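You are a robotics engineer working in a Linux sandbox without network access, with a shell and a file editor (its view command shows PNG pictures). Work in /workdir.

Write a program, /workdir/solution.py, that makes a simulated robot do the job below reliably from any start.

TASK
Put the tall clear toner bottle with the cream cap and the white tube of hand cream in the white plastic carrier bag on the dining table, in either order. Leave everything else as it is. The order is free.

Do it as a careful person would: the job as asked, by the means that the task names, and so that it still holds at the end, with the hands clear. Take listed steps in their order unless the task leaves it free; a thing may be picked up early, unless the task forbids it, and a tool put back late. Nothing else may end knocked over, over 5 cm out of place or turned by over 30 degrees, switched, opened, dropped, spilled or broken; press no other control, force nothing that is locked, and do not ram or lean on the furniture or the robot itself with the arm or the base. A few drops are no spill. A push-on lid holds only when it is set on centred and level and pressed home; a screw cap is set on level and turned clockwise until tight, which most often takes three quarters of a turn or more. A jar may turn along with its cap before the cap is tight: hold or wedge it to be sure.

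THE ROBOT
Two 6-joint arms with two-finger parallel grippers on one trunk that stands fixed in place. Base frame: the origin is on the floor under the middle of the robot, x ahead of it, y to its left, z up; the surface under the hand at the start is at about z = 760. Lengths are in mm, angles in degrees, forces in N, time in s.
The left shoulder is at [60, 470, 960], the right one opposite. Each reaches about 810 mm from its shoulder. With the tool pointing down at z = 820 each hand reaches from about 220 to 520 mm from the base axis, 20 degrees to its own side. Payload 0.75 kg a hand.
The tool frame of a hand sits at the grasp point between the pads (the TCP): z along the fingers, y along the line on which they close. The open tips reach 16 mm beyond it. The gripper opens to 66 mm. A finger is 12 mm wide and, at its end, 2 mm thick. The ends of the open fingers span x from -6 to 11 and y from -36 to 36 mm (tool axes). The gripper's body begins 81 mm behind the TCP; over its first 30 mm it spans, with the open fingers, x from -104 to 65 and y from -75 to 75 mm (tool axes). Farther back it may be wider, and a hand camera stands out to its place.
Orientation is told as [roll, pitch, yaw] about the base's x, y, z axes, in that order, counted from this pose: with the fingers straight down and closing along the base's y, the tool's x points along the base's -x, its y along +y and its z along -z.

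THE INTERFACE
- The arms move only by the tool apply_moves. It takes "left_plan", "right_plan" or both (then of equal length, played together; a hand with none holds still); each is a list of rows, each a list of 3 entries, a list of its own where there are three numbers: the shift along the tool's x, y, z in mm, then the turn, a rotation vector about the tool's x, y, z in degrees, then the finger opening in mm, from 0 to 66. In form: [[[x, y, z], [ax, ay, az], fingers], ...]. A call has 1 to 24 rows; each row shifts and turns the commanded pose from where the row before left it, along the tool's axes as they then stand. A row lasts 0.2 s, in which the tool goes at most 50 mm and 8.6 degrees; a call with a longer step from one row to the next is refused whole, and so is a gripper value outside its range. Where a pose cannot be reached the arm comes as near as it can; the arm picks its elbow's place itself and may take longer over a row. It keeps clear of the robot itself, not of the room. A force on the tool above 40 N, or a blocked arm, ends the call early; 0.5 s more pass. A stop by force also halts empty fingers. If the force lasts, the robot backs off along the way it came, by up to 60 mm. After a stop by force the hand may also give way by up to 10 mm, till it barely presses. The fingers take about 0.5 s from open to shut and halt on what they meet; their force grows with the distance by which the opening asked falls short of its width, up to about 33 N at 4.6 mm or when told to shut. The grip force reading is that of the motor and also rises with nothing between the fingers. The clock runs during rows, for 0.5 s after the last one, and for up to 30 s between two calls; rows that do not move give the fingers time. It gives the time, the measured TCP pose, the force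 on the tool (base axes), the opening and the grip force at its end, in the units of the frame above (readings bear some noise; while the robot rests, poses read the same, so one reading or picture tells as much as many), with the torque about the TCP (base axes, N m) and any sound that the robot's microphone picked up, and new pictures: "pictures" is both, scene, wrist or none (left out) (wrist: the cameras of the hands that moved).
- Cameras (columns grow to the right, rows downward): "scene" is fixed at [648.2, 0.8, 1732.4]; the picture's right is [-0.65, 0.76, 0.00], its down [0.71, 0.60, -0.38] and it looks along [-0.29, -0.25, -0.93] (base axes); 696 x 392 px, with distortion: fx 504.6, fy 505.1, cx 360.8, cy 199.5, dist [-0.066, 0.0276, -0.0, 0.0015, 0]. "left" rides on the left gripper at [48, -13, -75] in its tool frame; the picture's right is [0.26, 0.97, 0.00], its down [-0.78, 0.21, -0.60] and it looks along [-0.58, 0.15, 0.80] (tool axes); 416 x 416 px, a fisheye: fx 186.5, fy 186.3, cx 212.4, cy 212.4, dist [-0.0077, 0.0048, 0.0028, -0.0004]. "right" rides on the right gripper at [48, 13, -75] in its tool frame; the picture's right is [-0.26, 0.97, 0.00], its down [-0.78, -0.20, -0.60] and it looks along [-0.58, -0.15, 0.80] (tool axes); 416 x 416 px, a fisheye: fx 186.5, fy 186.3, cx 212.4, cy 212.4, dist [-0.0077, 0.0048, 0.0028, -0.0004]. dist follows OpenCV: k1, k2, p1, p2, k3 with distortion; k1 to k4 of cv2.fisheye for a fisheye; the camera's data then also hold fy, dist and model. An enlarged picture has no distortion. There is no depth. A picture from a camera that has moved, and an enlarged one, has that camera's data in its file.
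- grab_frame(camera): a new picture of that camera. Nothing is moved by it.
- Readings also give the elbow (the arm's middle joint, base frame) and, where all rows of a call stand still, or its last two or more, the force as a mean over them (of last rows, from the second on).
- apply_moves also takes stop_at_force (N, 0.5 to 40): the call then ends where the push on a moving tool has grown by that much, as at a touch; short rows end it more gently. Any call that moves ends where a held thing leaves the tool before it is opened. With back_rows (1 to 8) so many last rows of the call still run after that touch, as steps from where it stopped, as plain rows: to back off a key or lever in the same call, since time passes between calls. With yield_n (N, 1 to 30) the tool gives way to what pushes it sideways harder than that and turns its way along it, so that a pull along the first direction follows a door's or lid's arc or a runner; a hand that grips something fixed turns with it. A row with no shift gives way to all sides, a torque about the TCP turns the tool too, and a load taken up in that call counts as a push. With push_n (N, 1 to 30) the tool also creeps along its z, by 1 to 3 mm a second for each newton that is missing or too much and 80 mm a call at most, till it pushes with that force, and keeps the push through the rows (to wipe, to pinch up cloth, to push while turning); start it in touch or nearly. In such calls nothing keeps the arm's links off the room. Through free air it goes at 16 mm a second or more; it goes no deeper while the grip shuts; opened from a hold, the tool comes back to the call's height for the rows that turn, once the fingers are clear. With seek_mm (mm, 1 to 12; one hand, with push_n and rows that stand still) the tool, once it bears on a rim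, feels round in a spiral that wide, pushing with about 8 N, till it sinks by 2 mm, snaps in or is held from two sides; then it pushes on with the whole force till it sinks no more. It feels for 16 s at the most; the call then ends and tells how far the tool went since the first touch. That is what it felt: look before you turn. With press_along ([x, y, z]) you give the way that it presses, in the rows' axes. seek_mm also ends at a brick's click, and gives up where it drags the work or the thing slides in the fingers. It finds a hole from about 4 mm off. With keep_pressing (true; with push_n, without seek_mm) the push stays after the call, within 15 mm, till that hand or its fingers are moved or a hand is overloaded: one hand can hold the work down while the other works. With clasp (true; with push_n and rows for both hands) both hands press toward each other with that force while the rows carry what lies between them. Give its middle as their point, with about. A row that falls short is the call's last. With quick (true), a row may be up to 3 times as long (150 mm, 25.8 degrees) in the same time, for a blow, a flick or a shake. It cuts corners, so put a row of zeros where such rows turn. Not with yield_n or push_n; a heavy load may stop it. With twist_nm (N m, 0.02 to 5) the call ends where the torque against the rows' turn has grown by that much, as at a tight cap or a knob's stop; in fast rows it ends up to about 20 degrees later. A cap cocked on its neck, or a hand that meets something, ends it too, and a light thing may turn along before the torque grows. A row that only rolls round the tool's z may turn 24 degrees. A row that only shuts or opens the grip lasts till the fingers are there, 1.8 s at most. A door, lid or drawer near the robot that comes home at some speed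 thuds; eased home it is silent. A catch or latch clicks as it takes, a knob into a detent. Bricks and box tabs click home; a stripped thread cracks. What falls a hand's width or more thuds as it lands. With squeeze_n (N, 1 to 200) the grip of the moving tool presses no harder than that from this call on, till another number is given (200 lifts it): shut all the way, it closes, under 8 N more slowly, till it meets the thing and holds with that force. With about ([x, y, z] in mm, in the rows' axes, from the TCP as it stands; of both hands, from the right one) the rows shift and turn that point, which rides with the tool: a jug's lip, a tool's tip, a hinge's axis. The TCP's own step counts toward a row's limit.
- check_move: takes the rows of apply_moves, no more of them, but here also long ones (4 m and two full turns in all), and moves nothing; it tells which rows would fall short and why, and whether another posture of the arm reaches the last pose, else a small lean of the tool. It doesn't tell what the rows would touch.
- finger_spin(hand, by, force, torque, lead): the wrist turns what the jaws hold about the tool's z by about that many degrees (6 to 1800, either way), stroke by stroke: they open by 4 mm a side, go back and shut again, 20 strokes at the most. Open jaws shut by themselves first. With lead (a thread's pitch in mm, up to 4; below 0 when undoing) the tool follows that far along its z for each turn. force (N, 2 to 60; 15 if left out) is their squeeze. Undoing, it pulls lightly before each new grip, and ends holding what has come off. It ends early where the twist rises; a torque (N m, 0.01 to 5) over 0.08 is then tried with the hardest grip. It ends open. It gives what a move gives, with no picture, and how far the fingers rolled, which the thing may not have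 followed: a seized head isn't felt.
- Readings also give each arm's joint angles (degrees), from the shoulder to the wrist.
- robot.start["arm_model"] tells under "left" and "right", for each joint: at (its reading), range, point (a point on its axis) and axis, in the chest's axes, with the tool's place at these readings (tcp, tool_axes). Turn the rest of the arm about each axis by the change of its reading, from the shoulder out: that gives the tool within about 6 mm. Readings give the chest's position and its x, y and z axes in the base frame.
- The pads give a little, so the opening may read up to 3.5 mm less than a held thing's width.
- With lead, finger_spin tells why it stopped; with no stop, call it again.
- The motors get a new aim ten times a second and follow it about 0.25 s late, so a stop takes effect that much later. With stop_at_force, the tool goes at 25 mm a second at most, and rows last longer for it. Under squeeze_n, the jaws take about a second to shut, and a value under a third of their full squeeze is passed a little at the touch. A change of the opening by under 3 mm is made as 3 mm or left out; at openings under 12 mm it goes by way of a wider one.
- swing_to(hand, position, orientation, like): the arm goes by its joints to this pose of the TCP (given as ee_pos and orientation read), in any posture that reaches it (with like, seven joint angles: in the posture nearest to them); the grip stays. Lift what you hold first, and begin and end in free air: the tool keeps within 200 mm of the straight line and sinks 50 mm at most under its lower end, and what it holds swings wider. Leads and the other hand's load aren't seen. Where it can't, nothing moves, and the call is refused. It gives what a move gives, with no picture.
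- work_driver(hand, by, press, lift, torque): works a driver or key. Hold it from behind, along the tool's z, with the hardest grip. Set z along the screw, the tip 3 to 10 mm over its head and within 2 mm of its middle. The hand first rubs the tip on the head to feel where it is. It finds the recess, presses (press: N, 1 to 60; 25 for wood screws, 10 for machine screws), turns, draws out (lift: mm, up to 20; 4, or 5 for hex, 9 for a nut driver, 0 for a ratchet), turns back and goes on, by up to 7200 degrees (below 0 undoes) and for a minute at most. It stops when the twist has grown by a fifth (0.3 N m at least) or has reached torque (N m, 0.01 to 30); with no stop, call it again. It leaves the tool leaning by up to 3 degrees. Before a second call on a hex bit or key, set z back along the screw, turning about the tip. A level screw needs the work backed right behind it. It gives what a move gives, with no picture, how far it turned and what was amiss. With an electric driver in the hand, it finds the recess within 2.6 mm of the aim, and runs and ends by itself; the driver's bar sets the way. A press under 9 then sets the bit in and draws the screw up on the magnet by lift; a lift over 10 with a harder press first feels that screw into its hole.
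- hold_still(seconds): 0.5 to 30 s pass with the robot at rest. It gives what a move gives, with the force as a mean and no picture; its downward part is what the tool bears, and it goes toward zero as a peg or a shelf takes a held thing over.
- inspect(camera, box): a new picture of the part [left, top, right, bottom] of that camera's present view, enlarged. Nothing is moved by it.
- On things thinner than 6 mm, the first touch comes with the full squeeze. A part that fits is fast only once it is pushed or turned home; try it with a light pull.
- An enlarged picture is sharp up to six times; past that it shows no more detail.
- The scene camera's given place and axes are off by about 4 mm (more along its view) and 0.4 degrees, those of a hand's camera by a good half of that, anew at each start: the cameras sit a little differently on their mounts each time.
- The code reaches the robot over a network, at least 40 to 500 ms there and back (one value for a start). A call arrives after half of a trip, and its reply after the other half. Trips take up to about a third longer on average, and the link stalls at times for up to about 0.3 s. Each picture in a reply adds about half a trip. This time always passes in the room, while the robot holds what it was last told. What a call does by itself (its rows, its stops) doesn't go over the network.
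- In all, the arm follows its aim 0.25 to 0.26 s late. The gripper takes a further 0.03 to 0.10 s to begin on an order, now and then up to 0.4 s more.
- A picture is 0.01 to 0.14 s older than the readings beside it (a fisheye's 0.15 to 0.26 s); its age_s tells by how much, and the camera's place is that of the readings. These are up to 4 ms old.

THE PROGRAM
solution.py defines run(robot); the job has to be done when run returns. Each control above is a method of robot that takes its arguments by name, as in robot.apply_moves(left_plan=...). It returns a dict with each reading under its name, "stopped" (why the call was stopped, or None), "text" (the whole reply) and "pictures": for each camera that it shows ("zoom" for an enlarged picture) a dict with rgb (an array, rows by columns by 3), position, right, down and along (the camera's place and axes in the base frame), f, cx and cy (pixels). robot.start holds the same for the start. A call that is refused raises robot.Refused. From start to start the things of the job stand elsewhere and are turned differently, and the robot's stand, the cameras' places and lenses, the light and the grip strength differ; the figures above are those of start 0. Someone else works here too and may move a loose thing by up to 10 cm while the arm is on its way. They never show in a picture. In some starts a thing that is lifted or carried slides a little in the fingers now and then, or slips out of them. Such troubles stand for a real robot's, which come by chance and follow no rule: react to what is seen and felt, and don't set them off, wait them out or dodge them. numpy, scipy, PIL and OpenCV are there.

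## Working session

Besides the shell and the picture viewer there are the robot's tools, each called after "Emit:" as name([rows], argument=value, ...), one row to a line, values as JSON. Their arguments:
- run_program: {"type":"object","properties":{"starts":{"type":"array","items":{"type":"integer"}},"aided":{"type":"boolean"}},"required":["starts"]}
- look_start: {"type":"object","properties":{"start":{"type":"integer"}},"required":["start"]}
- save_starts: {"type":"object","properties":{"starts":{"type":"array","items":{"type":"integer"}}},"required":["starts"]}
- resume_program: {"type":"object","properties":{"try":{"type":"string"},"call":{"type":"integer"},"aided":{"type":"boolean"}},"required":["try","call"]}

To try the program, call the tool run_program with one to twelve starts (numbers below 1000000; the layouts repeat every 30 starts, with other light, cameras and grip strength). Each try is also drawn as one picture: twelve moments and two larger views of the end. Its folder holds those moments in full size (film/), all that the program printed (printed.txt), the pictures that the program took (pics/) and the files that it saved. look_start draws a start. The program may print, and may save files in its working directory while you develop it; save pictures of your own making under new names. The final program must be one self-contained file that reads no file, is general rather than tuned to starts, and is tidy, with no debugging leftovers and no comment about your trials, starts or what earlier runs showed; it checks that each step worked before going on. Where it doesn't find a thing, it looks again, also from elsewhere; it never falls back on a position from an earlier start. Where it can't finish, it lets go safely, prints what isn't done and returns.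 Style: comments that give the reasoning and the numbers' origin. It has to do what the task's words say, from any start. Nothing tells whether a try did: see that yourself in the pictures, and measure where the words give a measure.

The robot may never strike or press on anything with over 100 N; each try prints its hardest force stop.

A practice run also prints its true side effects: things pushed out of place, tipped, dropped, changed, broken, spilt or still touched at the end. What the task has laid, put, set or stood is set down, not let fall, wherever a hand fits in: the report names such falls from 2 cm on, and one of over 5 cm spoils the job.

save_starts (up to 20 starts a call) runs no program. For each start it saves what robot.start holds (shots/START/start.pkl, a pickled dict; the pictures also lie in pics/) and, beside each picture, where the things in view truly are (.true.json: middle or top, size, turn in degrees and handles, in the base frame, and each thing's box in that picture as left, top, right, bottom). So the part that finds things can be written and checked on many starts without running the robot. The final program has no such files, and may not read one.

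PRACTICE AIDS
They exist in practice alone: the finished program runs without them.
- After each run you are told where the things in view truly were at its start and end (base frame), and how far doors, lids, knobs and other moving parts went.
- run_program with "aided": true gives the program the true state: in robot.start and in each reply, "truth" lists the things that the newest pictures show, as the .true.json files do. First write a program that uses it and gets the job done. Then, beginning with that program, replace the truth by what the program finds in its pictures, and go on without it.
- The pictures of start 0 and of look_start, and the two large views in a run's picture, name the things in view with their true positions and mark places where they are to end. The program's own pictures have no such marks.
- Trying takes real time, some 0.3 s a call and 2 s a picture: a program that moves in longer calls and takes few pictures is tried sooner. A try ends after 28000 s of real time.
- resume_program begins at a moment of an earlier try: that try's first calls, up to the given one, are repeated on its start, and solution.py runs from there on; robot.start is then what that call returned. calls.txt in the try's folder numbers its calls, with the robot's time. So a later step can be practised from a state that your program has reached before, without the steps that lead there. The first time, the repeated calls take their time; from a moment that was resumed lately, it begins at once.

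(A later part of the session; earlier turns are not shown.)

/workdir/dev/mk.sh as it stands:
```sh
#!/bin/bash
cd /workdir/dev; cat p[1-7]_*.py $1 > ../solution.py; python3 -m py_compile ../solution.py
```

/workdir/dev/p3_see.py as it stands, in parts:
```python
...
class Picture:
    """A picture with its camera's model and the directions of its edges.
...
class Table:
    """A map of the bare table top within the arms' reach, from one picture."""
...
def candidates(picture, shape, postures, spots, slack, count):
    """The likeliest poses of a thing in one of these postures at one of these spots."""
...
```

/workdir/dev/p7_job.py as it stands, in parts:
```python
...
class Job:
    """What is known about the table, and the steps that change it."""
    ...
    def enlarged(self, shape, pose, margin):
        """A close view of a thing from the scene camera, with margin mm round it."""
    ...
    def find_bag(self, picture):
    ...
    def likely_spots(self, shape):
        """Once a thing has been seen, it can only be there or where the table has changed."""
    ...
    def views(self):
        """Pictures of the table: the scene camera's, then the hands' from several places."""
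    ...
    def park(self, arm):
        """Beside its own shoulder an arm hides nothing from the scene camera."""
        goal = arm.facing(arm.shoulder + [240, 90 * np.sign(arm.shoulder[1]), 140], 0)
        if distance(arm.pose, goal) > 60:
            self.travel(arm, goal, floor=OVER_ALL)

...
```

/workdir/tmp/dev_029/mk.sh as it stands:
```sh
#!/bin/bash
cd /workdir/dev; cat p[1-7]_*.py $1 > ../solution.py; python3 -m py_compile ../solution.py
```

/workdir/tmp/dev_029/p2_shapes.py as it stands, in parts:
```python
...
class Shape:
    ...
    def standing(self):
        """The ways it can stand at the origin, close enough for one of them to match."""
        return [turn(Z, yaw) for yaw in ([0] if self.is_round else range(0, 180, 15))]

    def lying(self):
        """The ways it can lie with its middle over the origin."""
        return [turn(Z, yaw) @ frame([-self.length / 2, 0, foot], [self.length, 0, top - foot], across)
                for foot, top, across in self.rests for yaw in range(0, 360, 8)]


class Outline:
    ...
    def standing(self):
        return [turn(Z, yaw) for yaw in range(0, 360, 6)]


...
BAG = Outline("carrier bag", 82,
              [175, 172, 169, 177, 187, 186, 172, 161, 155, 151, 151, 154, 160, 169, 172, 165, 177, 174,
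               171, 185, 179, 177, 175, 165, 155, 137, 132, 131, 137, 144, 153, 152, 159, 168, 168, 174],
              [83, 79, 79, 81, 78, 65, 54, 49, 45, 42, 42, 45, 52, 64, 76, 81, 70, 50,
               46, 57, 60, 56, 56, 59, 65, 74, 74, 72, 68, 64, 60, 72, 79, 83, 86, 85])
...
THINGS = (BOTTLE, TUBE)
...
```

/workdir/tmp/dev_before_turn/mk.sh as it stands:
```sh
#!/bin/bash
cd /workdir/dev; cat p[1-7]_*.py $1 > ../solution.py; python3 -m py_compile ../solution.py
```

```bash
cd /workdir; head -60 runs/030_start528/log.txt | cut -c1-170; echo ......; grep -n "SURVEY\|PICK\|SAYS" runs/030_start531/log.txt | cut -c1-170 | head -40; head -22 runs/030_start531/log.txt | cut -c1-170; ls runs/030_start528/pics | head -30
```

```text
#1 t3 park/travel l11 w65.9 [367 432 1092] d[-60 -256 -15] F16
#2 t5 park/travel l7 w65.9 [303 561 1096] d[61 -127 2] F13
#3 t8 park/travel r11 w65.9 [406 -355 1087] d[-123 293 -42] F20
#4 t11 park/travel r10 w65.9 [303 -562 1095] d[99 206 -2] F16
     fit survey/find_bag car 0.74 moved [0 -1 0] 
     fit survey/find_bag car 0.35 moved [0 1 0] 
     fit survey/find_bag car 0.34 moved [0 -3 0] 
     fit find_upr/sighting ton 0.67 moved [-1 1 0]  at [264 106] tint 0.025
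     fit find_upr/sighting ton 0.25 moved [-1 -2 0]  at [529 283] tint 0.031
     fit find_upr/sighting ton 0.18 moved [3 3 0]  at [208 -432] tint -0.009
     fit find_upr/sighting ton 0.20 moved [2 5 0]  at [207 -485] tint -0.004
     fit find_upr/sighting ton 0.14 moved [-2 -3 0]  at [188 -653] tint 0.007
     fit find_upr/sighting han 0.81 moved [0 1 0]  at [525 286] tint 0.028
     fit find_any/sighting ton 0.67 moved [-1 1 0]  at [264 106] tint 0.024
     fit find_any/sighting ton 0.19 moved [3 0 0]  at [208 -435] tint -0.007
     fit find_any/sighting ton 0.20 moved [2 6 0]  at [207 -484] tint -0.004
     fit find_any/sighting ton 0.14 moved [-2 -5 0]  at [188 -655] tint 0.007
     fit find_any/sighting ton 0.14 moved [-4 0 0]  at [181 -330] tint 0.009
     fit find_any/sighting ton 0.36 moved [-1 2 0]  at [189 -663] tint 0.003
     fit find_any/sighting ton 0.28 moved [-1 0 0]  at [189 -380] tint -0.003
     fit find_any/sighting ton 0.34 moved [4 0 0]  at [189 -715] tint 0.006
     fit find_any/sighting ton 0.31 moved [-2 3 0]  at [188 -567] tint -0.001
     fit find_any/sighting ton 0.31 moved [-6 -6 0]  at [184 -491] tint -0.000
     fit search/find_on_ ton 0.24 moved [3 -1 0]  at [638 -321] tint -0.009
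     fit search/find_on_ ton 0.21 moved [-2 -1 0]  at [698 -321] tint -0.007
     fit search/find_on_ ton 0.21 moved [1 1 -1]  at [666 -324] tint -0.004
     fit search/find_on_ ton 0.23 moved [4 -8 1]  at [619 -328] tint -0.000
#23 t34 views/travel r11 w65.9 [504 -310 1048] d[-204 -250 53] F21
#24 t35 views/travel r1 w65.9 [511 -272 1039] d[-1 -34 7] F21
#26 t38 park/travel r11 w65.9 [332 -551 1092] d[183 281 -57] F15
#27 t39 park/travel r1 w65.9 [305 -562 1094] d[22 13 7] F14
     fit find_upr/sighting ton 0.19 moved [-1 -2 0]  at [659 183] tint 0.053
     fit find_upr/sighting ton 0.16 moved [1 -1 0]  at [686 244] tint 0.063
     fit find_upr/sighting ton 0.13 moved [-1 1 0]  at [554 -359] tint 0.067
     fit find_upr/sighting ton 0.13 moved [-2 -1 0]  at [593 44] tint 0.017
     fit find_upr/sighting ton 0.13 moved [3 9 0]  at [633 124] tint 0.048
     fit find_any/sighting ton 0.19 moved [-1 -2 0]  at [659 183] tint 0.053
     fit find_any/sighting ton 0.16 moved [1 -1 0]  at [686 244] tint 0.063
     fit find_any/sighting ton 0.13 moved [-1 1 0]  at [554 -359] tint 0.067
     fit find_any/sighting ton 0.13 moved [-2 -1 0]  at [593 44] tint 0.017
     fit find_any/sighting ton 0.13 moved [3 9 0]  at [633 124] tint 0.048
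     fit find_any/sighting ton 0.33 moved [1 2 0]  at [706 -718] tint 0.091
     fit find_any/sighting ton 0.32 moved [4 -1 0]  at [614 419] tint 0.037
     fit find_any/sighting ton 0.31 moved [1 0 0]  at [651 155] tint 0.025
     fit find_any/sighting ton 0.28 moved [3 -3 0]  at [573 327] tint 0.043
     fit find_any/sighting ton 0.30 moved [1 5 0]  at [651 110] tint 0.025
     fit search/find_on_ ton 0.19 moved [2 4 1]  at [752 -41] tint -0.016
     fit search/find_on_ ton 0.17 moved [-8 -2 -2]  at [617 -322] tint -0.016
     fit search/find_on_ ton 0.19 moved [-1 -4 0]  at [609 -324] tint -0.015
     fit search/find_on_ ton 0.17 moved [-3 1 -2]  at [722 -69] tint -0.016
#28 t49 views/travel r11 w65.9 [441 -316 1074] d[-141 -244 26] F18
#29 t51 views/travel r7 w65.9 [387 -90 1039] d[58 -225 35] F23
#31 t55 park/travel r11 w65.9 [415 -428 1086] d[-27 340 -51] F17
#32 t57 park/travel r7 w65.9 [304 -563 1094] d[108 134 0] F14
     fit find_upr/sighting ton 0.47 moved [3 0 0]  at [258 145] tint 0.080
     fit find_upr/sighting ton 0.40 moved [0 4 0]  at [265 119] tint 0.089
     fit find_upr/sighting ton 0.27 moved [0 2 0]  at [585 417] tint 0.002
     fit find_upr/sighting ton 0.23 moved [1 0 0]  at [511 335] tint 0.029
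     fit find_upr/sighting ton 0.18 moved [-1 1 0]  at [224 256] tint 0.070
     fit find_any/sighting ton 0.47 moved [3 0 0]  at [258 145] tint 0.080
......
47:SURVEY [('ton', '[-275 378 100]'), ('han', '[-91 -287 25]')] bag [643 -244 760] yaw 2 todo ['ton', 'han']
48:PICK right toner bottle [355 124 760] standing angle 75 h 99 across 11 q [58 48 85 -39 -33 28] cost 0.72
205:SURVEY [('ton', '[-29 22 24]')] bag [632 -242 760] yaw -2 todo ['han']
206:SAYS Looking again, because the hand cream tube is not to be seen.
301:SURVEY [('ton', '[-29 23 23]')] bag [632 -242 760] yaw -2 todo ['han']
302:SAYS Looking again, because the hand cream tube is not to be seen.
397:SURVEY [('ton', '[-29 22 24]')] bag [632 -242 760] yaw -2 todo ['han']
398:SAYS Looking again, because the hand cream tube is not to be seen.
493:SURVEY [('ton', '[-29 21 22]')] bag [633 -241 760] yaw -3 todo ['han']
494:SAYS Looking again, because the hand cream tube is not to be seen.
587:SURVEY [('ton', '[-29 21 23]')] bag [633 -241 760] yaw -3 todo ['han']
588:SAYS Looking again, because the hand cream tube is not to be seen.
685:SURVEY [('ton', '[-29 23 24]')] bag [632 -242 760] yaw -2 todo ['han']
686:SAYS Looking again, because the hand cream tube is not to be seen.
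781:SURVEY [('ton', '[-29 21 23]')] bag [632 -241 760] yaw -3 todo ['han']
782:SAYS Looking again, because the hand cream tube is not to be seen.
879:SURVEY [('ton', '[-29 21 23]')] bag [632 -241 760] yaw -3 todo ['han']
880:SAYS Looking again, because the hand cream tube is not to be seen.
976:SURVEY [('ton', '[-28 23 23]'), ('han', '[-90 72 13]')] bag [632 -242 760] yaw -2 todo ['han']
977:PICK right hand cream tube [520 -101 783] LYING angle 90 h 13 across 10 q [36 50 64 6 54 104] cost inf
991:SAYS Looking again, because the right hand does not see the hand cream tube where it was.
1086:SURVEY [('ton', '[-28 22 23]')] bag [631 -242 760] yaw -2 todo ['han']
1087:SAYS Looking again, because the hand cream tube is not to be seen.
1182:SURVEY [('ton', '[-28 23 23]')] bag [632 -242 760] yaw -2 todo ['han']
1183:SAYS Looking again, because the hand cream tube is not to be seen.
1280:SURVEY [('ton', '[-28 22 22]')] bag [632 -242 760] yaw -2 todo ['han']
1281:SAYS Looking again, because the hand cream tube is not to be seen.
1326:SURVEY [('ton', '[-28 23 23]'), ('han', '[-14 155 70]')] bag [632 -242 760] yaw -2 todo ['han']
1327:SAYS Looking again, because no hand has a clear grip on the hand cream tube.
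1370:SURVEY [('ton', '[-29 23 25]'), ('han', '[-9 155 70]')] bag [632 -242 760] yaw -2 todo ['han']
1371:SAYS Looking again, because no hand has a clear grip on the hand cream tube.
1417:SURVEY [('ton', '[-28 23 23]'), ('han', '[-1 160 70]')] bag [632 -242 760] yaw -2 todo ['han']
1418:SAYS Looking again, because no hand has a clear grip on the hand cream tube.
1463:SURVEY [('ton', '[-29 22 23]'), ('han', '[-13 155 70]')] bag [632 -241 760] yaw -3 todo ['han']
1464:SAYS Looking again, because no hand has a clear grip on the hand cream tube.
1509:SURVEY [('ton', '[-29 22 24]'), ('han', '[-12 151 70]')] bag [632 -242 760] yaw -2 todo ['han']
1510:SAYS Looking again, because no hand has a clear grip on the hand cream tube.
1557:SURVEY [('ton', '[-28 23 23]'), ('han', '[-7 158 70]')] bag [632 -242 760] yaw -2 todo ['han']
1558:SAYS Looking again, because no hand has a clear grip on the hand cream tube.
1603:SURVEY [('ton', '[-29 23 25]'), ('han', '[-9 153 70]')] bag [632 -242 760] yaw -2 todo ['han']
#1 t3 park/travel l11 w65.9 [372 370 1100] d[-112 -243 -6] F19
#2 t6 park/travel l10 w65.9 [303 559 1095] d[66 -188 11] F16
#3 t9 park/travel r11 w65.9 [397 -359 1116] d[-118 278 -9] F19
#4 t12 park/travel r10 w65.9 [303 -561 1095] d[91 200 27] F15
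     fit survey/find_bag car 0.78 moved [3 1 0] 
     fit survey/find_bag car 0.30 moved [4 3 0] 
     fit survey/find_bag car 0.33 moved [2 2 0] 
     fit find_upr/sighting ton 0.82 moved [0 -1 0]  at [355 124] tint 0.106
     fit find_upr/sighting han 0.66 moved [4 -1 0]  at [344 229] tint 0.027
     fit find_upr/sighting han 0.34 moved [0 -2 0]  at [190 38] tint 0.000
     fit find_upr/sighting han 0.30 moved [3 -1 0]  at [578 -401] tint -0.012
     fit find_upr/sighting han 0.33 moved [2 -4 0]  at [222 166] tint -0.027
     fit find_upr/sighting han 0.27 moved [0 -2 0]  at [190 123] tint -0.003
     fit find_any/sighting han 0.67 moved [3 -1 0]  at [343 229] tint 0.026
     fit find_any/sighting han 0.35 moved [0 -2 0]  at [190 38] tint -0.001
     fit find_any/sighting han 0.32 moved [2 -1 0]  at [577 -401] tint -0.008
     fit find_any/sighting han 0.33 moved [2 -3 0]  at [222 167] tint -0.026
     fit find_any/sighting han 0.29 moved [0 -1 0]  at [190 124] tint -0.002
     fit find_any/sighting han 0.36 moved [3 8 0]  at [163 358] tint -0.002
     fit find_any/sighting han 0.35 moved [1 -7 0]  at [601 -407] tint -0.009
     fit find_any/sighting han 0.30 moved [-4 2 0]  at [191 257] tint -0.006
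     fit find_any/sighting han 0.33 moved [-2 0 0]  at [188 155] tint -0.006
000_left.json
000_left.png
000_right.json
000_right.png
000_scene.json
000_scene.png
007_scene.json
007_scene.png
008_zoom.json
008_zoom.png
009_zoom.json
009_zoom.png
010_zoom.json
010_zoom.png
011_zoom.json
011_zoom.png
013_zoom.json
013_zoom.png
014_zoom.json
014_zoom.png
015_zoom.json
015_zoom.png
016_zoom.json
016_zoom.png
017_zoom.json
017_zoom.png
018_zoom.json
018_zoom.png
019_zoom.json
019_zoom.png
```

View /workdir/runs/030_start528/film.png

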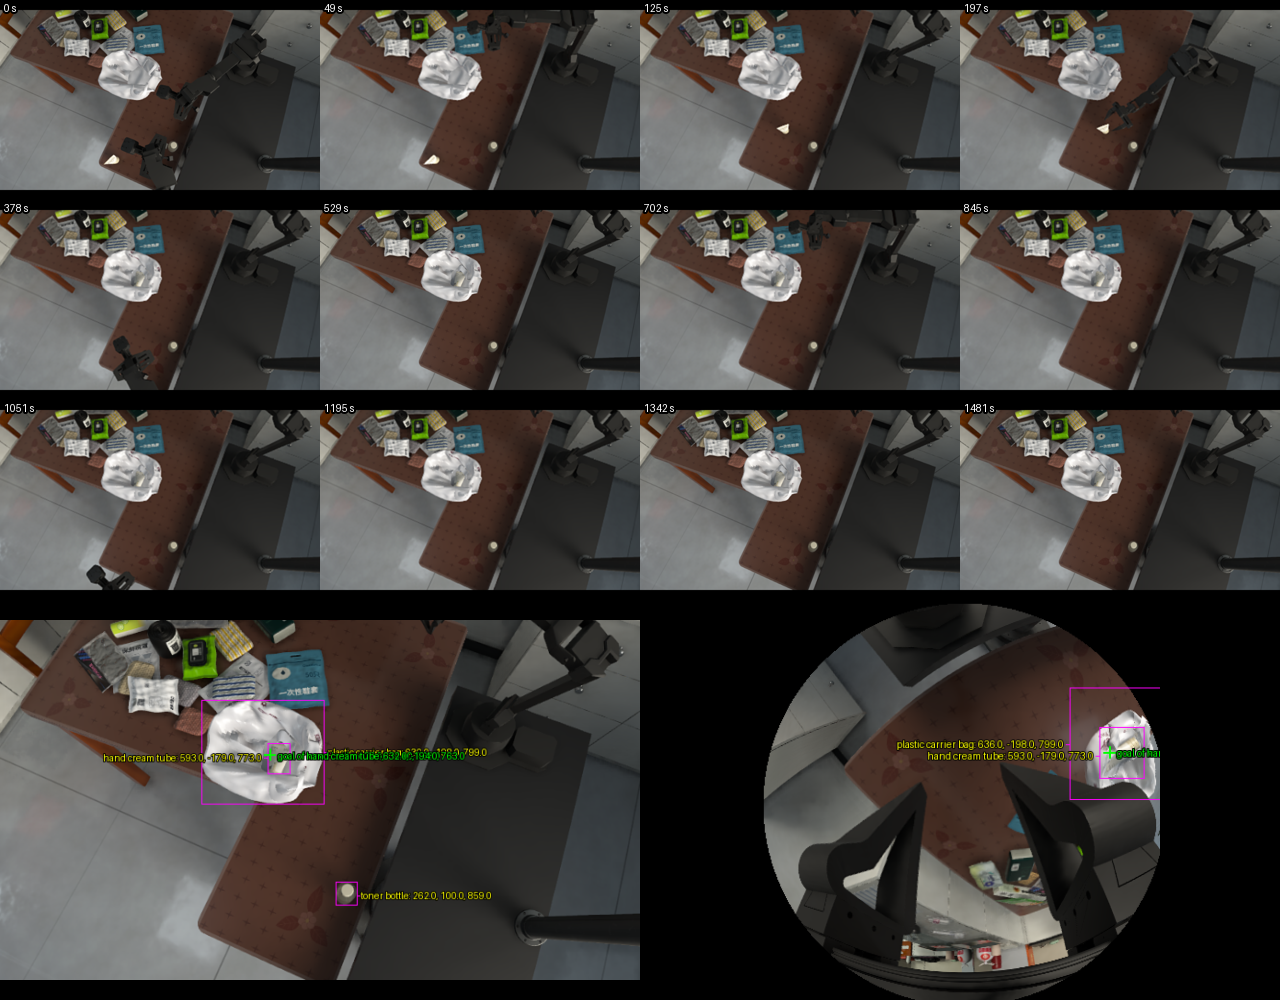

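View /workdir/runs/030_start531/film.png

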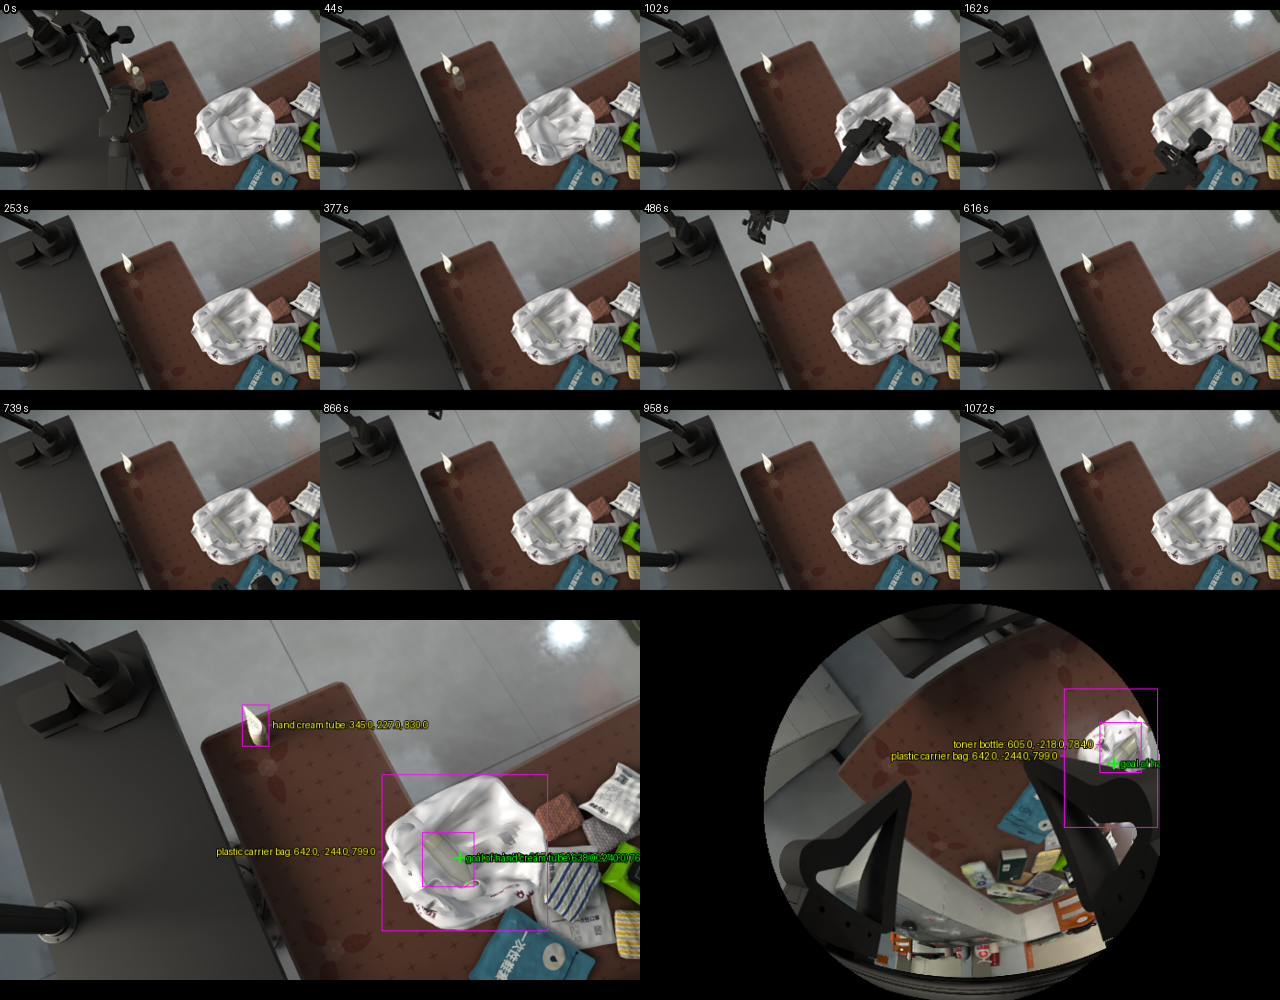

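```bash
cd /workdir; sed -n 22,48p runs/030_start531/log.txt | cut -c1-150; echo; sed -n 1282,1326p runs/030_start531/log.txt | awk '$4>0.38' | cut -c1-150;  sed -n 880,977p runs/030_start531/log.txt | awk '$1=="fit" && $4>0.38' | cut -c1-150; echo; grep -n -B12 -A3 "bag has been moved" runs/030_start533/log.txt | cut -c1-170; grep -n "SURVEY" runs/030_start533/log.txt; cat tmp/lib.py | head -40
```

```text
     fit find_any/sighting han 0.33 moved [-2 0 0]  at [188 155] tint -0.006
     fit find_any/sighting han 0.33 moved [-2 0 0]  at [188 115] tint -0.002
     fit search/find_on_ han 0.28 moved [2 -1 -1]  at [667 -376] tint -0.039
     fit search/find_on_ han 0.24 moved [2 3 0]  at [727 -367] tint -0.000
     fit search/find_on_ han 0.19 moved [0 2 0]  at [705 -372] tint -0.005
     fit search/find_on_ han 0.20 moved [-4 0 0]  at [731 -355] tint -0.011
#23 t39 views/travel r11 w65.9 [507 -308 1046] d[-207 -252 54] F17
#24 t40 views/travel r1 w65.9 [512 -273 1038] d[-1 -33 7] F19
#26 t43 park/travel r11 w65.9 [332 -551 1095] d[183 282 -59] F14
#27 t44 park/travel r1 w65.9 [305 -563 1096] d[22 14 4] F13
     fit find_upr/sighting han 0.44 moved [1 2 0]  at [631 -83] tint 0.027
     fit find_upr/sighting han 0.41 moved [3 -3 0]  at [748 -373] tint 0.034
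     fit find_upr/sighting han 0.32 moved [4 4 0]  at [624 359] tint 0.077
     fit find_upr/sighting han 0.25 moved [-3 1 0]  at [522 -524] tint 0.004
     fit find_upr/sighting han 0.31 moved [0 1 0]  at [540 -374] tint -0.010
     fit find_any/sighting han 0.44 moved [1 2 0]  at [631 -83] tint 0.027
     fit find_any/sighting han 0.41 moved [3 -3 0]  at [748 -373] tint 0.034
     fit find_any/sighting han 0.32 moved [4 4 0]  at [624 359] tint 0.077
     fit find_any/sighting han 0.25 moved [-3 1 0]  at [522 -524] tint 0.004
     fit find_any/sighting han 0.31 moved [0 1 0]  at [540 -374] tint -0.010
     fit find_any/sighting han 0.45 moved [-3 1 0]  at [562 -534] tint 0.111
     fit find_any/sighting han 0.41 moved [0 5 0]  at [570 380] tint 0.037
     fit find_any/sighting han 0.40 moved [9 -18 0]  at [579 -563] tint 0.124
     fit find_any/sighting han 0.39 moved [2 -3 0]  at [548 -553] tint 0.008
     fit find_any/sighting han 0.35 moved [-6 8 0]  at [579 353] tint 0.035
SURVEY [('ton', '[-275 378 100]'), ('han', '[-91 -287 25]')] bag [643 -244 760] yaw 2 todo ['ton', 'han']
PICK right toner bottle [355 124 760] standing angle 75 h 99 across 11 q [58 48 85 -39 -33 28] cost 0.72

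     fit survey/find_bag car 0.59 moved [2 -2 0] 
     fit survey/find_bag car 0.60 moved [0 0 0] 
     fit find_upr/sighting han 0.39 moved [3 0 0]  at [563 -80] tint -0.012
     fit search/find_on_ ton 0.40 moved [-2 0 -1]  at [613 -270] tint 0.047
     fit search/find_on_ ton 0.46 moved [-1 -4 -1]  at [604 -219] tint 0.055
     fit find_any/sighting han 0.40 moved [3 1 0]  at [563 -79] tint -0.011
     fit search/find_on_ han 0.51 moved [1 1 2]  at [611 -238] tint 0.063
     fit search/find_on_ han 0.42 moved [1 -1 0]  at [612 -237] tint 0.067
#503 t898 views/travel r11 w65.9 [507 -308 1044] d[-210 -251 56] F18
#504 t899 views/travel r1 w65.9 [510 -272 1037] d[0 -34 8] F19
#506 t902 park/travel r11 w65.9 [332 -548 1094] d[183 280 -59] F13
#507 t903 park/travel r1 w65.9 [304 -558 1095] d[20 13 5] F14
     fit find_upr/sighting han 0.41 moved [13 3 0]  at [623 -87] tint 0.031
     fit find_any/sighting han 0.41 moved [13 3 0]  at [623 -87] tint 0.031
SURVEY [('ton', '[-28 23 23]'), ('han', '[-14 155 70]')] bag [632 -242 760] yaw -2 todo ['han']
     fit survey/find_bag car 0.59 moved [2 -2 0] 
     fit survey/find_bag car 0.59 moved [-1 -1 0] 
     fit find_upr/sighting han 0.39 moved [8 0 0]  at [563 -80] tint -0.006
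     fit search/find_on_ ton 0.39 moved [-2 0 0]  at [613 -270] tint 0.048
     fit search/find_on_ ton 0.47 moved [-1 -3 -1]  at [604 -218] tint 0.057
     fit search/find_on_ han 0.49 moved [2 2 1]  at [612 -238] tint 0.065
     fit search/find_on_ han 0.43 moved [1 0 -1]  at [611 -235] tint 0.067
     fit find_upr/sighting han 0.41 moved [-7 -2 0]  at [453 -232] tint 0.006
     fit find_any/sighting han 0.41 moved [-7 -2 0]  at [453 -232] tint 0.006
     fit find_upr/sighting han 0.46 moved [-9 10 0]  at [521 -80] tint 0.014
     fit find_any/sighting han 0.46 moved [-9 10 0]  at [521 -80] tint 0.014
     fit find_any/sighting han 0.52 moved [0 0 0]  at [540 -100] tint -0.001
     fit find_any/sighting han 0.51 moved [3 -8 0]  at [543 -108] tint 0.001
     fit find_any/sighting han 0.45 moved [-18 -12 0]  at [542 -102] tint -0.002
     fit find_any/sighting han 0.42 moved [1 1 0]  at [486 -143] tint -0.008
     fit search/find_on_ han 0.39 moved [0 -4 3]  at [725 -364] tint -0.009
     fit search/find_on_ han 0.42 moved [-1 3 0]  at [544 -166] tint 0.040
     fit search/find_on_ han 0.39 moved [0 3 -3]  at [540 -362] tint -0.006

213-     fit carry_to/check_gr han 0.12 moved [-4 2 -13] s 131 off [2 -1 -8] ang 11
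214-#137 t170 lay_in_b/carry_to r9 w29.1 [571 -337 925] d[3 131 5] F27
215-     fit carry_to/check_gr han 0.36 moved [4 0 -1] s 65 off [4 -2 -11] ang 20
216-     fit carry_to/check_gr han 0.33 moved [-15 -1 -7] s 65 off [4 -1 -11] ang 20
217-     fit carry_to/check_gr han 0.26 moved [-15 -1 -7] s 85 off [4 -2 -11] ang 20
218-     fit carry_to/check_gr han 0.17 moved [-7 -1 -1] s 115 off [4 -4 -11] ang 21
219-     fit carry_to/check_gr han 0.36 moved [3 0 0] s 65 off [4 -2 -11] ang 19
220-     fit carry_to/check_gr han 0.33 moved [-16 -1 -7] s 65 off [4 -1 -11] ang 19
221-     fit carry_to/check_gr han 0.26 moved [-15 -1 -7] s 85 off [4 -2 -11] ang 19
222-     fit carry_to/check_gr han 0.17 moved [-5 -1 -1] s 116 off [4 -3 -10] ang 20
223-     fit lay_in_b/confirm_ car 0.40 moved [0 3 0] 
224-     fit lay_in_b/confirm_ car 0.51 moved [-10 16 0] 
225:SAYS Looking again, because the carrier bag has been moved.
226-     fit recover/check_gr han 0.36 moved [0 0 0] s 65 off [4 -1 -12] ang 20
227-     fit recover/check_gr han 0.33 moved [-19 0 -6] s 65 off [4 -1 -11] ang 18
228-     fit recover/check_gr han 0.25 moved [-19 -1 -8] s 85 off [5 -2 -12] ang 21
10:SURVEY [('ton', '[-233 430 100]'), ('han', '[-162 254 70]')] bag [641 -292 760] yaw 2 todo ['ton', 'han']
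93:SURVEY [('han', '[-160 258 70]')] bag [640 -296 760] yaw 2 todo ['han']
170:SURVEY [('han', '[-157 267 70]')] bag [640 -297 760] yaw 2 todo ['han']
271:SURVEY [('han', '[-173 -214 70]'), ('ton', '[-30 12 25]')] bag [631 -283 760] yaw -4 todo ['han']
342:SURVEY [('han', '[-172 -204 70]'), ('ton', '[-31 13 29]')] bag [631 -283 760] yaw -4 todo ['han']
417:SURVEY [('ton', '[-8 22 23]'), ('han', '[-79 4 14]')] bag [628 -286 760] yaw -9 todo []
import pickle, sys, time, json, glob, os
src=''.join(open('/workdir/dev/'+f).read() for f in sorted(os.listdir('/workdir/dev')) if f[0]=='p' and f.endswith('.py'))
exec(compile(src,'parts','exec'))
np.set_printoptions(precision=1, suppress=True, linewidth=170)
def tpose(T, sh):
    t = T[sh.name]
    if sh is BOTTLE and 'toner bottle cap' in T:
        a = unit(np.array(T['toner bottle cap']['centre']) - t['centre']); return frame(np.array(t['centre']) - 99 * a, a, X if abs(a[0]) < .9 else Y)
    return shift(np.array(t['centre']) - sh.length / 2 * Z) @ turn(Z, t['yaw'])
def draw(pic, items, text='', gain=1.3):
    im=np.clip(pic.rgb[...,::-1]*gain,0,255).astype(np.uint8).copy()
    for sh,pose,col in items:
        pts=pic.project(carry(pose,sh.contour(pic,pose,100)[0]))
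        for u in pts: cv2.circle(im,(int(round(u[0])),int(round(u[1]))),1,col,-1)
    for i,t in enumerate(text.split('\n')): cv2.putText(im,t,(3,14+15*i),0,0.45,(0,255,255),1)
    return im
def sheet(ims,cols,out='/workdir/tmp/a.png',scale=1):
    h=max(i.shape[0] for i in ims); w=max(i.shape[1] for i in ims)
    M=np.zeros(((len(ims)+cols-1)//cols*h,cols*w,3),np.uint8)
    for k,i in enumerate(ims): M[k//cols*h:k//cols*h+i.shape[0],k%cols*w:k%cols*w+i.shape[1]]=i
    if scale!=1: M=cv2.resize(M,None,fx=scale,fy=scale,interpolation=cv2.INTER_AREA)
    cv2.imwrite(out,M)
def shots(): return sorted(int(s) for s in os.listdir('/workdir/shots') if s.isdigit())
def shot(s):
    st=pickle.load(open(f'/workdir/shots/{s}/start.pkl','rb')); T=json.load(open(f'/workdir/shots/{s}/pics/000_scene.true.json')); T=T if isinstance(T,list) else T['things']
    return st,{t['name']:t for t in T}
```

```bash
cd /workdir; cat > dev/x_collect.py <<'P'


# ===== data collection =====
import pickle
def run(robot):
    job = Job(robot); T = {t['name']: t for t in robot.start['truth']}
    for arm in (job.left, job.right): job.park(arm)
    r = robot.grab_frame(camera='scene'); T.update({t['name']: t for t in r['truth']})
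    job.scene = Picture(r['pictures']['scene'], grain=0.7); job.table = job.first_table = Table(job.scene)
    job.find_bag(job.scene)
    D = dict(scene=job.scene.data, T=T, bag=job.places.get(BAG), cands=[], hands=[])
    for shape in THINGS:
        for kind, postures, slack, n in (('up', shape.standing(), 2.5, 5), ('ly', shape.lying(), 4, 4)):
            for guess in candidates(job.scene, shape, postures, job.likely_spots(shape), slack, n):
                D['cands'].append((shape.name, kind, guess, job.enlarged(shape, guess, 35).data))
    D['bagzoom'] = job.enlarged(BAG, job.places[BAG], 10).data
    for i, p in enumerate(job.views()):
        if i: D['hands'].append((p.data, p.correction))
    pickle.dump(D, open('d.pkl', 'wb'))
P
bash dev/mk.sh x_collect.py; df -h /workdir | tail -1; du -sh runs
```

```text
/dev/vda        252G  9.3G   72G  12% /
7.2G	runs
```

Emit:
run_program(starts=[528,531,600,601,602,603,604,605,606,607,608,609], aided=true)

```text
start 528: the program ran to its end; ended at 62 s after 39 calls; force stops 0; side effects: none; picture: runs/031_start528/film.png
truly, at the start (base frame, mm): toner bottle middle [262.0, 100.0, 859.0], turned 168.0 degrees; plastic carrier bag middle [644.0, -198.0, 806.0]; hand cream tube middle [521.0, 278.0, 830.0], turned -112.0 degrees; toner bottle cap middle [262.0, 100.0, 953.0], turned 168.0 degrees
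truly, at the end (base frame, mm): toner bottle middle [262.0, 100.0, 859.0], turned 168.0 degrees; plastic carrier bag middle [644.0, -198.0, 806.0]; hand cream tube middle [521.0, 278.0, 830.0], turned -112.0 degrees

start 531: the program ran to its end; ended at 64 s after 39 calls; force stops 0; side effects: none; picture: runs/031_start531/film.png
truly, at the start (base frame, mm): toner bottle middle [356.0, 122.0, 859.0], turned -34.0 degrees; plastic carrier bag middle [644.0, -247.0, 806.0]; hand cream tube middle [345.0, 227.0, 830.0], turned -71.0 degrees; toner bottle cap middle [356.0, 122.0, 953.0], turned -34.0 degrees
truly, at the end (base frame, mm): toner bottle middle [356.0, 122.0, 859.0], turned -34.0 degrees; plastic carrier bag middle [644.0, -247.0, 806.0]; hand cream tube middle [345.0, 227.0, 830.0], turned -71.0 degrees

start 600: the program ran to its end; ended at 51 s after 39 calls; force stops 0; side effects: none; picture: runs/031_start600/film.png
truly, at the start (base frame, mm): toner bottle middle [396.0, -16.0, 859.0], turned 67.0 degrees; plastic carrier bag middle [644.0, -297.0, 806.0]; hand cream tube middle [424.0, -142.0, 830.0], turned -74.0 degrees; toner bottle cap middle [396.0, -16.0, 953.0], turned 67.0 degrees
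truly, at the end (base frame, mm): toner bottle middle [396.0, -16.0, 859.0], turned 67.0 degrees; plastic carrier bag middle [644.0, -297.0, 806.0]; hand cream tube middle [424.0, -142.0, 830.0], turned -74.0 degrees

start 601: the program ran to its end; ended at 58 s after 39 calls; force stops 0; side effects: none; picture: runs/031_start601/film.png
truly, at the start (base frame, mm): toner bottle middle [308.0, 142.0, 859.0], turned -25.0 degrees; plastic carrier bag middle [644.0, -247.0, 806.0]; hand cream tube middle [427.0, 162.0, 830.0], turned 10.0 degrees; toner bottle cap middle [308.0, 142.0, 953.0], turned -25.0 degrees
truly, at the end (base frame, mm): toner bottle middle [308.0, 142.0, 859.0], turned -25.0 degrees; plastic carrier bag middle [644.0, -247.0, 806.0]; hand cream tube middle [427.0, 162.0, 830.0], turned 10.0 degrees; toner bottle cap middle [308.0, 142.0, 953.0], turned -25.0 degrees

start 602: the program ran to its end; ended at 51 s after 39 calls; force stops 0; side effects: none; picture: runs/031_start602/film.png
truly, at the start (base frame, mm): toner bottle middle [315.0, -31.0, 859.0], turned -160.0 degrees; plastic carrier bag middle [644.0, -247.0, 806.0]; hand cream tube middle [412.0, 188.0, 830.0], turned 104.0 degrees; toner bottle cap middle [315.0, -31.0, 953.0], turned -160.0 degrees
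truly, at the end (base frame, mm): toner bottle middle [315.0, -31.0, 859.0], turned -160.0 degrees; plastic carrier bag middle [644.0, -247.0, 806.0]; hand cream tube middle [412.0, 188.0, 830.0], turned 104.0 degrees

start 603: the program ran to its end; ended at 66 s after 39 calls; force stops 0; side effects: none; picture: runs/031_start603/film.png
truly, at the start (base frame, mm): toner bottle middle [366.0, 18.0, 859.0], turned -118.0 degrees; plastic carrier bag middle [644.0, -198.0, 806.0]; hand cream tube middle [342.0, 132.0, 830.0], turned 53.0 degrees; toner bottle cap middle [366.0, 18.0, 953.0], turned -118.0 degrees
truly, at the end (base frame, mm): toner bottle middle [366.0, 18.0, 859.0], turned -118.0 degrees; plastic carrier bag middle [644.0, -198.0, 806.0]; hand cream tube middle [342.0, 132.0, 830.0], turned 53.0 degrees

start 604: the program ran to its end; ended at 71 s after 39 calls; force stops 0; side effects: none; picture: runs/031_start604/film.png
truly, at the start (base frame, mm): toner bottle middle [558.0, -20.0, 859.0], turned -4.0 degrees; plastic carrier bag middle [694.0, -247.0, 806.0]; hand cream tube middle [452.0, 84.0, 830.0], turned -89.0 degrees; toner bottle cap middle [558.0, -20.0, 953.0], turned -4.0 degrees
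truly, at the end (base frame, mm): toner bottle middle [558.0, -20.0, 859.0], turned -4.0 degrees; plastic carrier bag middle [694.0, -247.0, 806.0]; hand cream tube middle [452.0, 84.0, 830.0], turned -89.0 degrees

start 605: the program ran to its end; ended at 60 s after 39 calls; force stops 0; side effects: none; picture: runs/031_start605/film.png
truly, at the start (base frame, mm): toner bottle middle [403.0, -85.0, 859.0], turned -126.0 degrees; plastic carrier bag middle [644.0, -247.0, 806.0]; hand cream tube middle [440.0, 86.0, 830.0], turned 54.0 degrees; toner bottle cap middle [403.0, -85.0, 953.0], turned -126.0 degrees
truly, at the end (base frame, mm): toner bottle middle [403.0, -85.0, 859.0], turned -126.0 degrees; plastic carrier bag middle [644.0, -247.0, 806.0]; hand cream tube middle [440.0, 86.0, 830.0], turned 54.0 degrees

start 606: the program ran to its end; ended at 70 s after 39 calls; force stops 0; side effects: none; picture: runs/031_start606/film.png
truly, at the start (base frame, mm): toner bottle middle [240.0, 154.0, 859.0], turned 86.0 degrees; plastic carrier bag middle [644.0, -247.0, 806.0]; hand cream tube middle [506.0, -37.0, 830.0], turned 160.0 degrees; toner bottle cap middle [240.0, 154.0, 953.0], turned 86.0 degrees
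truly, at the end (base frame, mm): toner bottle middle [240.0, 154.0, 859.0], turned 86.0 degrees; plastic carrier bag middle [644.0, -247.0, 806.0]; hand cream tube middle [506.0, -37.0, 830.0], turned 160.0 degrees; toner bottle cap middle [240.0, 154.0, 953.0], turned 86.0 degrees

start 607: the program ran to its end; ended at 54 s after 39 calls; force stops 0; side effects: none; picture: runs/031_start607/film.png
truly, at the start (base frame, mm): toner bottle middle [281.0, 61.0, 859.0], turned 90.0 degrees; plastic carrier bag middle [644.0, -298.0, 806.0]; hand cream tube middle [357.0, -64.0, 830.0], turned -115.0 degrees; toner bottle cap middle [281.0, 61.0, 953.0], turned 90.0 degrees
truly, at the end (base frame, mm): toner bottle middle [281.0, 61.0, 859.0], turned 90.0 degrees; plastic carrier bag middle [644.0, -298.0, 806.0]; hand cream tube middle [357.0, -64.0, 830.0], turned -115.0 degrees

start 608: the program ran to its end; ended at 54 s after 39 calls; force stops 0; side effects: none; picture: runs/031_start608/film.png
truly, at the start (base frame, mm): toner bottle middle [372.0, 99.0, 859.0], turned 52.0 degrees; plastic carrier bag middle [644.0, -297.0, 806.0]; hand cream tube middle [418.0, -51.0, 830.0], turned 170.0 degrees; toner bottle cap middle [372.0, 99.0, 953.0], turned 52.0 degrees
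truly, at the end (base frame, mm): toner bottle middle [372.0, 99.0, 859.0], turned 52.0 degrees; plastic carrier bag middle [644.0, -297.0, 806.0]; hand cream tube middle [418.0, -51.0, 830.0], turned 170.0 degrees

start 609: the program ran to its end; ended at 62 s after 39 calls; force stops 0; side effects: none; picture: runs/031_start609/film.png
truly, at the start (base frame, mm): toner bottle middle [434.0, 20.0, 859.0], turned 69.0 degrees; plastic carrier bag middle [644.0, -247.0, 806.0]; hand cream tube middle [410.0, 139.0, 830.0], turned -70.0 degrees; toner bottle cap middle [434.0, 20.0, 953.0], turned 69.0 degrees
truly, at the end (base frame, mm): toner bottle middle [434.0, 20.0, 859.0], turned 69.0 degrees; plastic carrier bag middle [644.0, -247.0, 806.0]; hand cream tube middle [410.0, 139.0, 830.0], turned -70.0 degrees
```

Emit:
run_program(starts=[610,611,612,613,614,615,616,617,618,619,620,621], aided=true)

```text
start 610: the program ran to its end; ended at 57 s after 39 calls; force stops 0; side effects: none; picture: runs/032_start610/film.png
truly, at the start (base frame, mm): toner bottle middle [257.0, 5.0, 859.0], turned 69.0 degrees; plastic carrier bag middle [644.0, -297.0, 806.0]; hand cream tube middle [464.0, 71.0, 830.0], turned 121.0 degrees; toner bottle cap middle [257.0, 5.0, 953.0], turned 69.0 degrees
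truly, at the end (base frame, mm): toner bottle middle [257.0, 5.0, 859.0], turned 69.0 degrees; plastic carrier bag middle [644.0, -297.0, 806.0]; hand cream tube middle [464.0, 71.0, 830.0], turned 121.0 degrees

start 611: the program ran to its end; ended at 54 s after 39 calls; force stops 0; side effects: none; picture: runs/032_start611/film.png
truly, at the start (base frame, mm): toner bottle middle [242.0, 140.0, 859.0], turned 87.0 degrees; plastic carrier bag middle [644.0, -247.0, 806.0]; hand cream tube middle [357.0, 240.0, 830.0], turned -37.0 degrees; toner bottle cap middle [242.0, 140.0, 953.0], turned 87.0 degrees
truly, at the end (base frame, mm): toner bottle middle [242.0, 140.0, 859.0], turned 87.0 degrees; plastic carrier bag middle [644.0, -247.0, 806.0]; hand cream tube middle [357.0, 240.0, 830.0], turned -37.0 degrees; toner bottle cap middle [242.0, 140.0, 953.0], turned 87.0 degrees

start 612: the program ran to its end; ended at 61 s after 39 calls; force stops 0; side effects: none; picture: runs/032_start612/film.png
truly, at the start (base frame, mm): toner bottle middle [383.0, 131.0, 859.0], turned -173.0 degrees; plastic carrier bag middle [644.0, -247.0, 806.0]; hand cream tube middle [515.0, 217.0, 830.0], turned 109.0 degrees; toner bottle cap middle [383.0, 131.0, 953.0], turned -173.0 degrees
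truly, at the end (base frame, mm): toner bottle middle [383.0, 131.0, 859.0], turned -173.0 degrees; plastic carrier bag middle [644.0, -247.0, 806.0]; hand cream tube middle [515.0, 217.0, 830.0], turned 109.0 degrees

start 613: the program ran to its end; ended at 54 s after 39 calls; force stops 0; side effects: none; picture: runs/032_start613/film.png
truly, at the start (base frame, mm): toner bottle middle [473.0, 78.0, 859.0], turned 99.0 degrees; plastic carrier bag middle [694.0, -247.0, 806.0]; hand cream tube middle [519.0, 199.0, 830.0], turned -147.0 degrees; toner bottle cap middle [473.0, 78.0, 953.0], turned 100.0 degrees
truly, at the end (base frame, mm): toner bottle middle [473.0, 78.0, 859.0], turned 99.0 degrees; plastic carrier bag middle [694.0, -247.0, 806.0]; hand cream tube middle [519.0, 199.0, 830.0], turned -147.0 degrees

start 614: the program ran to its end; ended at 55 s after 39 calls; force stops 0; side effects: none; picture: runs/032_start614/film.png
truly, at the start (base frame, mm): toner bottle middle [414.0, 25.0, 859.0], turned 16.0 degrees; plastic carrier bag middle [644.0, -247.0, 806.0]; hand cream tube middle [441.0, 116.0, 830.0], turned 11.0 degrees; toner bottle cap middle [414.0, 25.0, 953.0], turned 16.0 degrees
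truly, at the end (base frame, mm): toner bottle middle [414.0, 25.0, 859.0], turned 16.0 degrees; plastic carrier bag middle [644.0, -247.0, 806.0]; hand cream tube middle [441.0, 116.0, 830.0], turned 11.0 degrees

start 615: the program ran to its end; ended at 56 s after 39 calls; force stops 0; side effects: none; picture: runs/032_start615/film.png
truly, at the start (base frame, mm): toner bottle middle [257.0, 74.0, 859.0], turned -86.0 degrees; plastic carrier bag middle [644.0, -247.0, 806.0]; hand cream tube middle [332.0, 97.0, 830.0], turned -71.0 degrees; toner bottle cap middle [257.0, 74.0, 953.0], turned -86.0 degrees
truly, at the end (base frame, mm): toner bottle middle [257.0, 74.0, 859.0], turned -86.0 degrees; plastic carrier bag middle [644.0, -247.0, 806.0]; hand cream tube middle [332.0, 97.0, 830.0], turned -71.0 degrees

start 616: the program ran to its end; ended at 57 s after 39 calls; force stops 0; side effects: none; picture: runs/032_start616/film.png
truly, at the start (base frame, mm): toner bottle middle [396.0, 98.0, 859.0], turned -166.0 degrees; plastic carrier bag middle [644.0, -248.0, 806.0]; hand cream tube middle [544.0, 137.0, 830.0], turned -53.0 degrees; toner bottle cap middle [396.0, 98.0, 953.0], turned -166.0 degrees
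truly, at the end (base frame, mm): toner bottle middle [396.0, 98.0, 859.0], turned -166.0 degrees; plastic carrier bag middle [644.0, -248.0, 806.0]; hand cream tube middle [544.0, 137.0, 830.0], turned -53.0 degrees

start 617: the program ran to its end; ended at 66 s after 39 calls; force stops 0; side effects: none; picture: runs/032_start617/film.png
truly, at the start (base frame, mm): toner bottle middle [219.0, 11.0, 859.0], turned -85.0 degrees; plastic carrier bag middle [644.0, -297.0, 806.0]; hand cream tube middle [532.0, 81.0, 830.0], turned -93.0 degrees; toner bottle cap middle [219.0, 11.0, 953.0], turned -85.0 degrees
truly, at the end (base frame, mm): toner bottle middle [219.0, 11.0, 859.0], turned -85.0 degrees; plastic carrier bag middle [644.0, -297.0, 806.0]; hand cream tube middle [532.0, 81.0, 830.0], turned -93.0 degrees

start 618: the program ran to its end; ended at 71 s after 39 calls; force stops 0; side effects: none; picture: runs/032_start618/film.png
truly, at the start (base frame, mm): toner bottle middle [262.0, 100.0, 859.0], turned 168.0 degrees; plastic carrier bag middle [644.0, -197.0, 806.0]; hand cream tube middle [521.0, 278.0, 830.0], turned -112.0 degrees; toner bottle cap middle [262.0, 100.0, 953.0], turned 168.0 degrees
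truly, at the end (base frame, mm): toner bottle middle [262.0, 100.0, 859.0], turned 168.0 degrees; plastic carrier bag middle [644.0, -197.0, 806.0]; hand cream tube middle [521.0, 278.0, 830.0], turned -112.0 degrees

start 619: the program ran to its end; ended at 64 s after 39 calls; force stops 0; side effects: none; picture: runs/032_start619/film.png
truly, at the start (base frame, mm): toner bottle middle [341.0, -7.0, 859.0], turned 159.0 degrees; plastic carrier bag middle [644.0, -247.0, 806.0]; hand cream tube middle [545.0, 3.0, 830.0], turned -23.0 degrees; toner bottle cap middle [341.0, -7.0, 953.0], turned 159.0 degrees
truly, at the end (base frame, mm): toner bottle middle [341.0, -7.0, 859.0], turned 159.0 degrees; plastic carrier bag middle [644.0, -247.0, 806.0]; hand cream tube middle [545.0, 3.0, 830.0], turned -23.0 degrees

start 620: the program ran to its end; ended at 70 s after 39 calls; force stops 0; side effects: none; picture: runs/032_start620/film.png
truly, at the start (base frame, mm): toner bottle middle [389.0, 298.0, 859.0], turned 148.0 degrees; plastic carrier bag middle [644.0, -197.0, 806.0]; hand cream tube middle [527.0, 289.0, 830.0], turned -144.0 degrees; toner bottle cap middle [389.0, 298.0, 953.0], turned 149.0 degrees
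truly, at the end (base frame, mm): toner bottle middle [389.0, 298.0, 859.0], turned 148.0 degrees; plastic carrier bag middle [644.0, -197.0, 806.0]; hand cream tube middle [527.0, 289.0, 830.0], turned -144.0 degrees; toner bottle cap middle [389.0, 298.0, 953.0], turned 149.0 degrees

start 621: the program ran to its end; ended at 52 s after 39 calls; force stops 0; side effects: none; picture: runs/032_start621/film.png
truly, at the start (base frame, mm): toner bottle middle [356.0, 122.0, 859.0], turned -34.0 degrees; plastic carrier bag middle [644.0, -247.0, 806.0]; hand cream tube middle [345.0, 227.0, 830.0], turned -71.0 degrees; toner bottle cap middle [356.0, 122.0, 953.0], turned -34.0 degrees
truly, at the end (base frame, mm): toner bottle middle [356.0, 122.0, 859.0], turned -34.0 degrees; plastic carrier bag middle [644.0, -247.0, 806.0]; hand cream tube middle [345.0, 227.0, 830.0], turned -71.0 degrees
```

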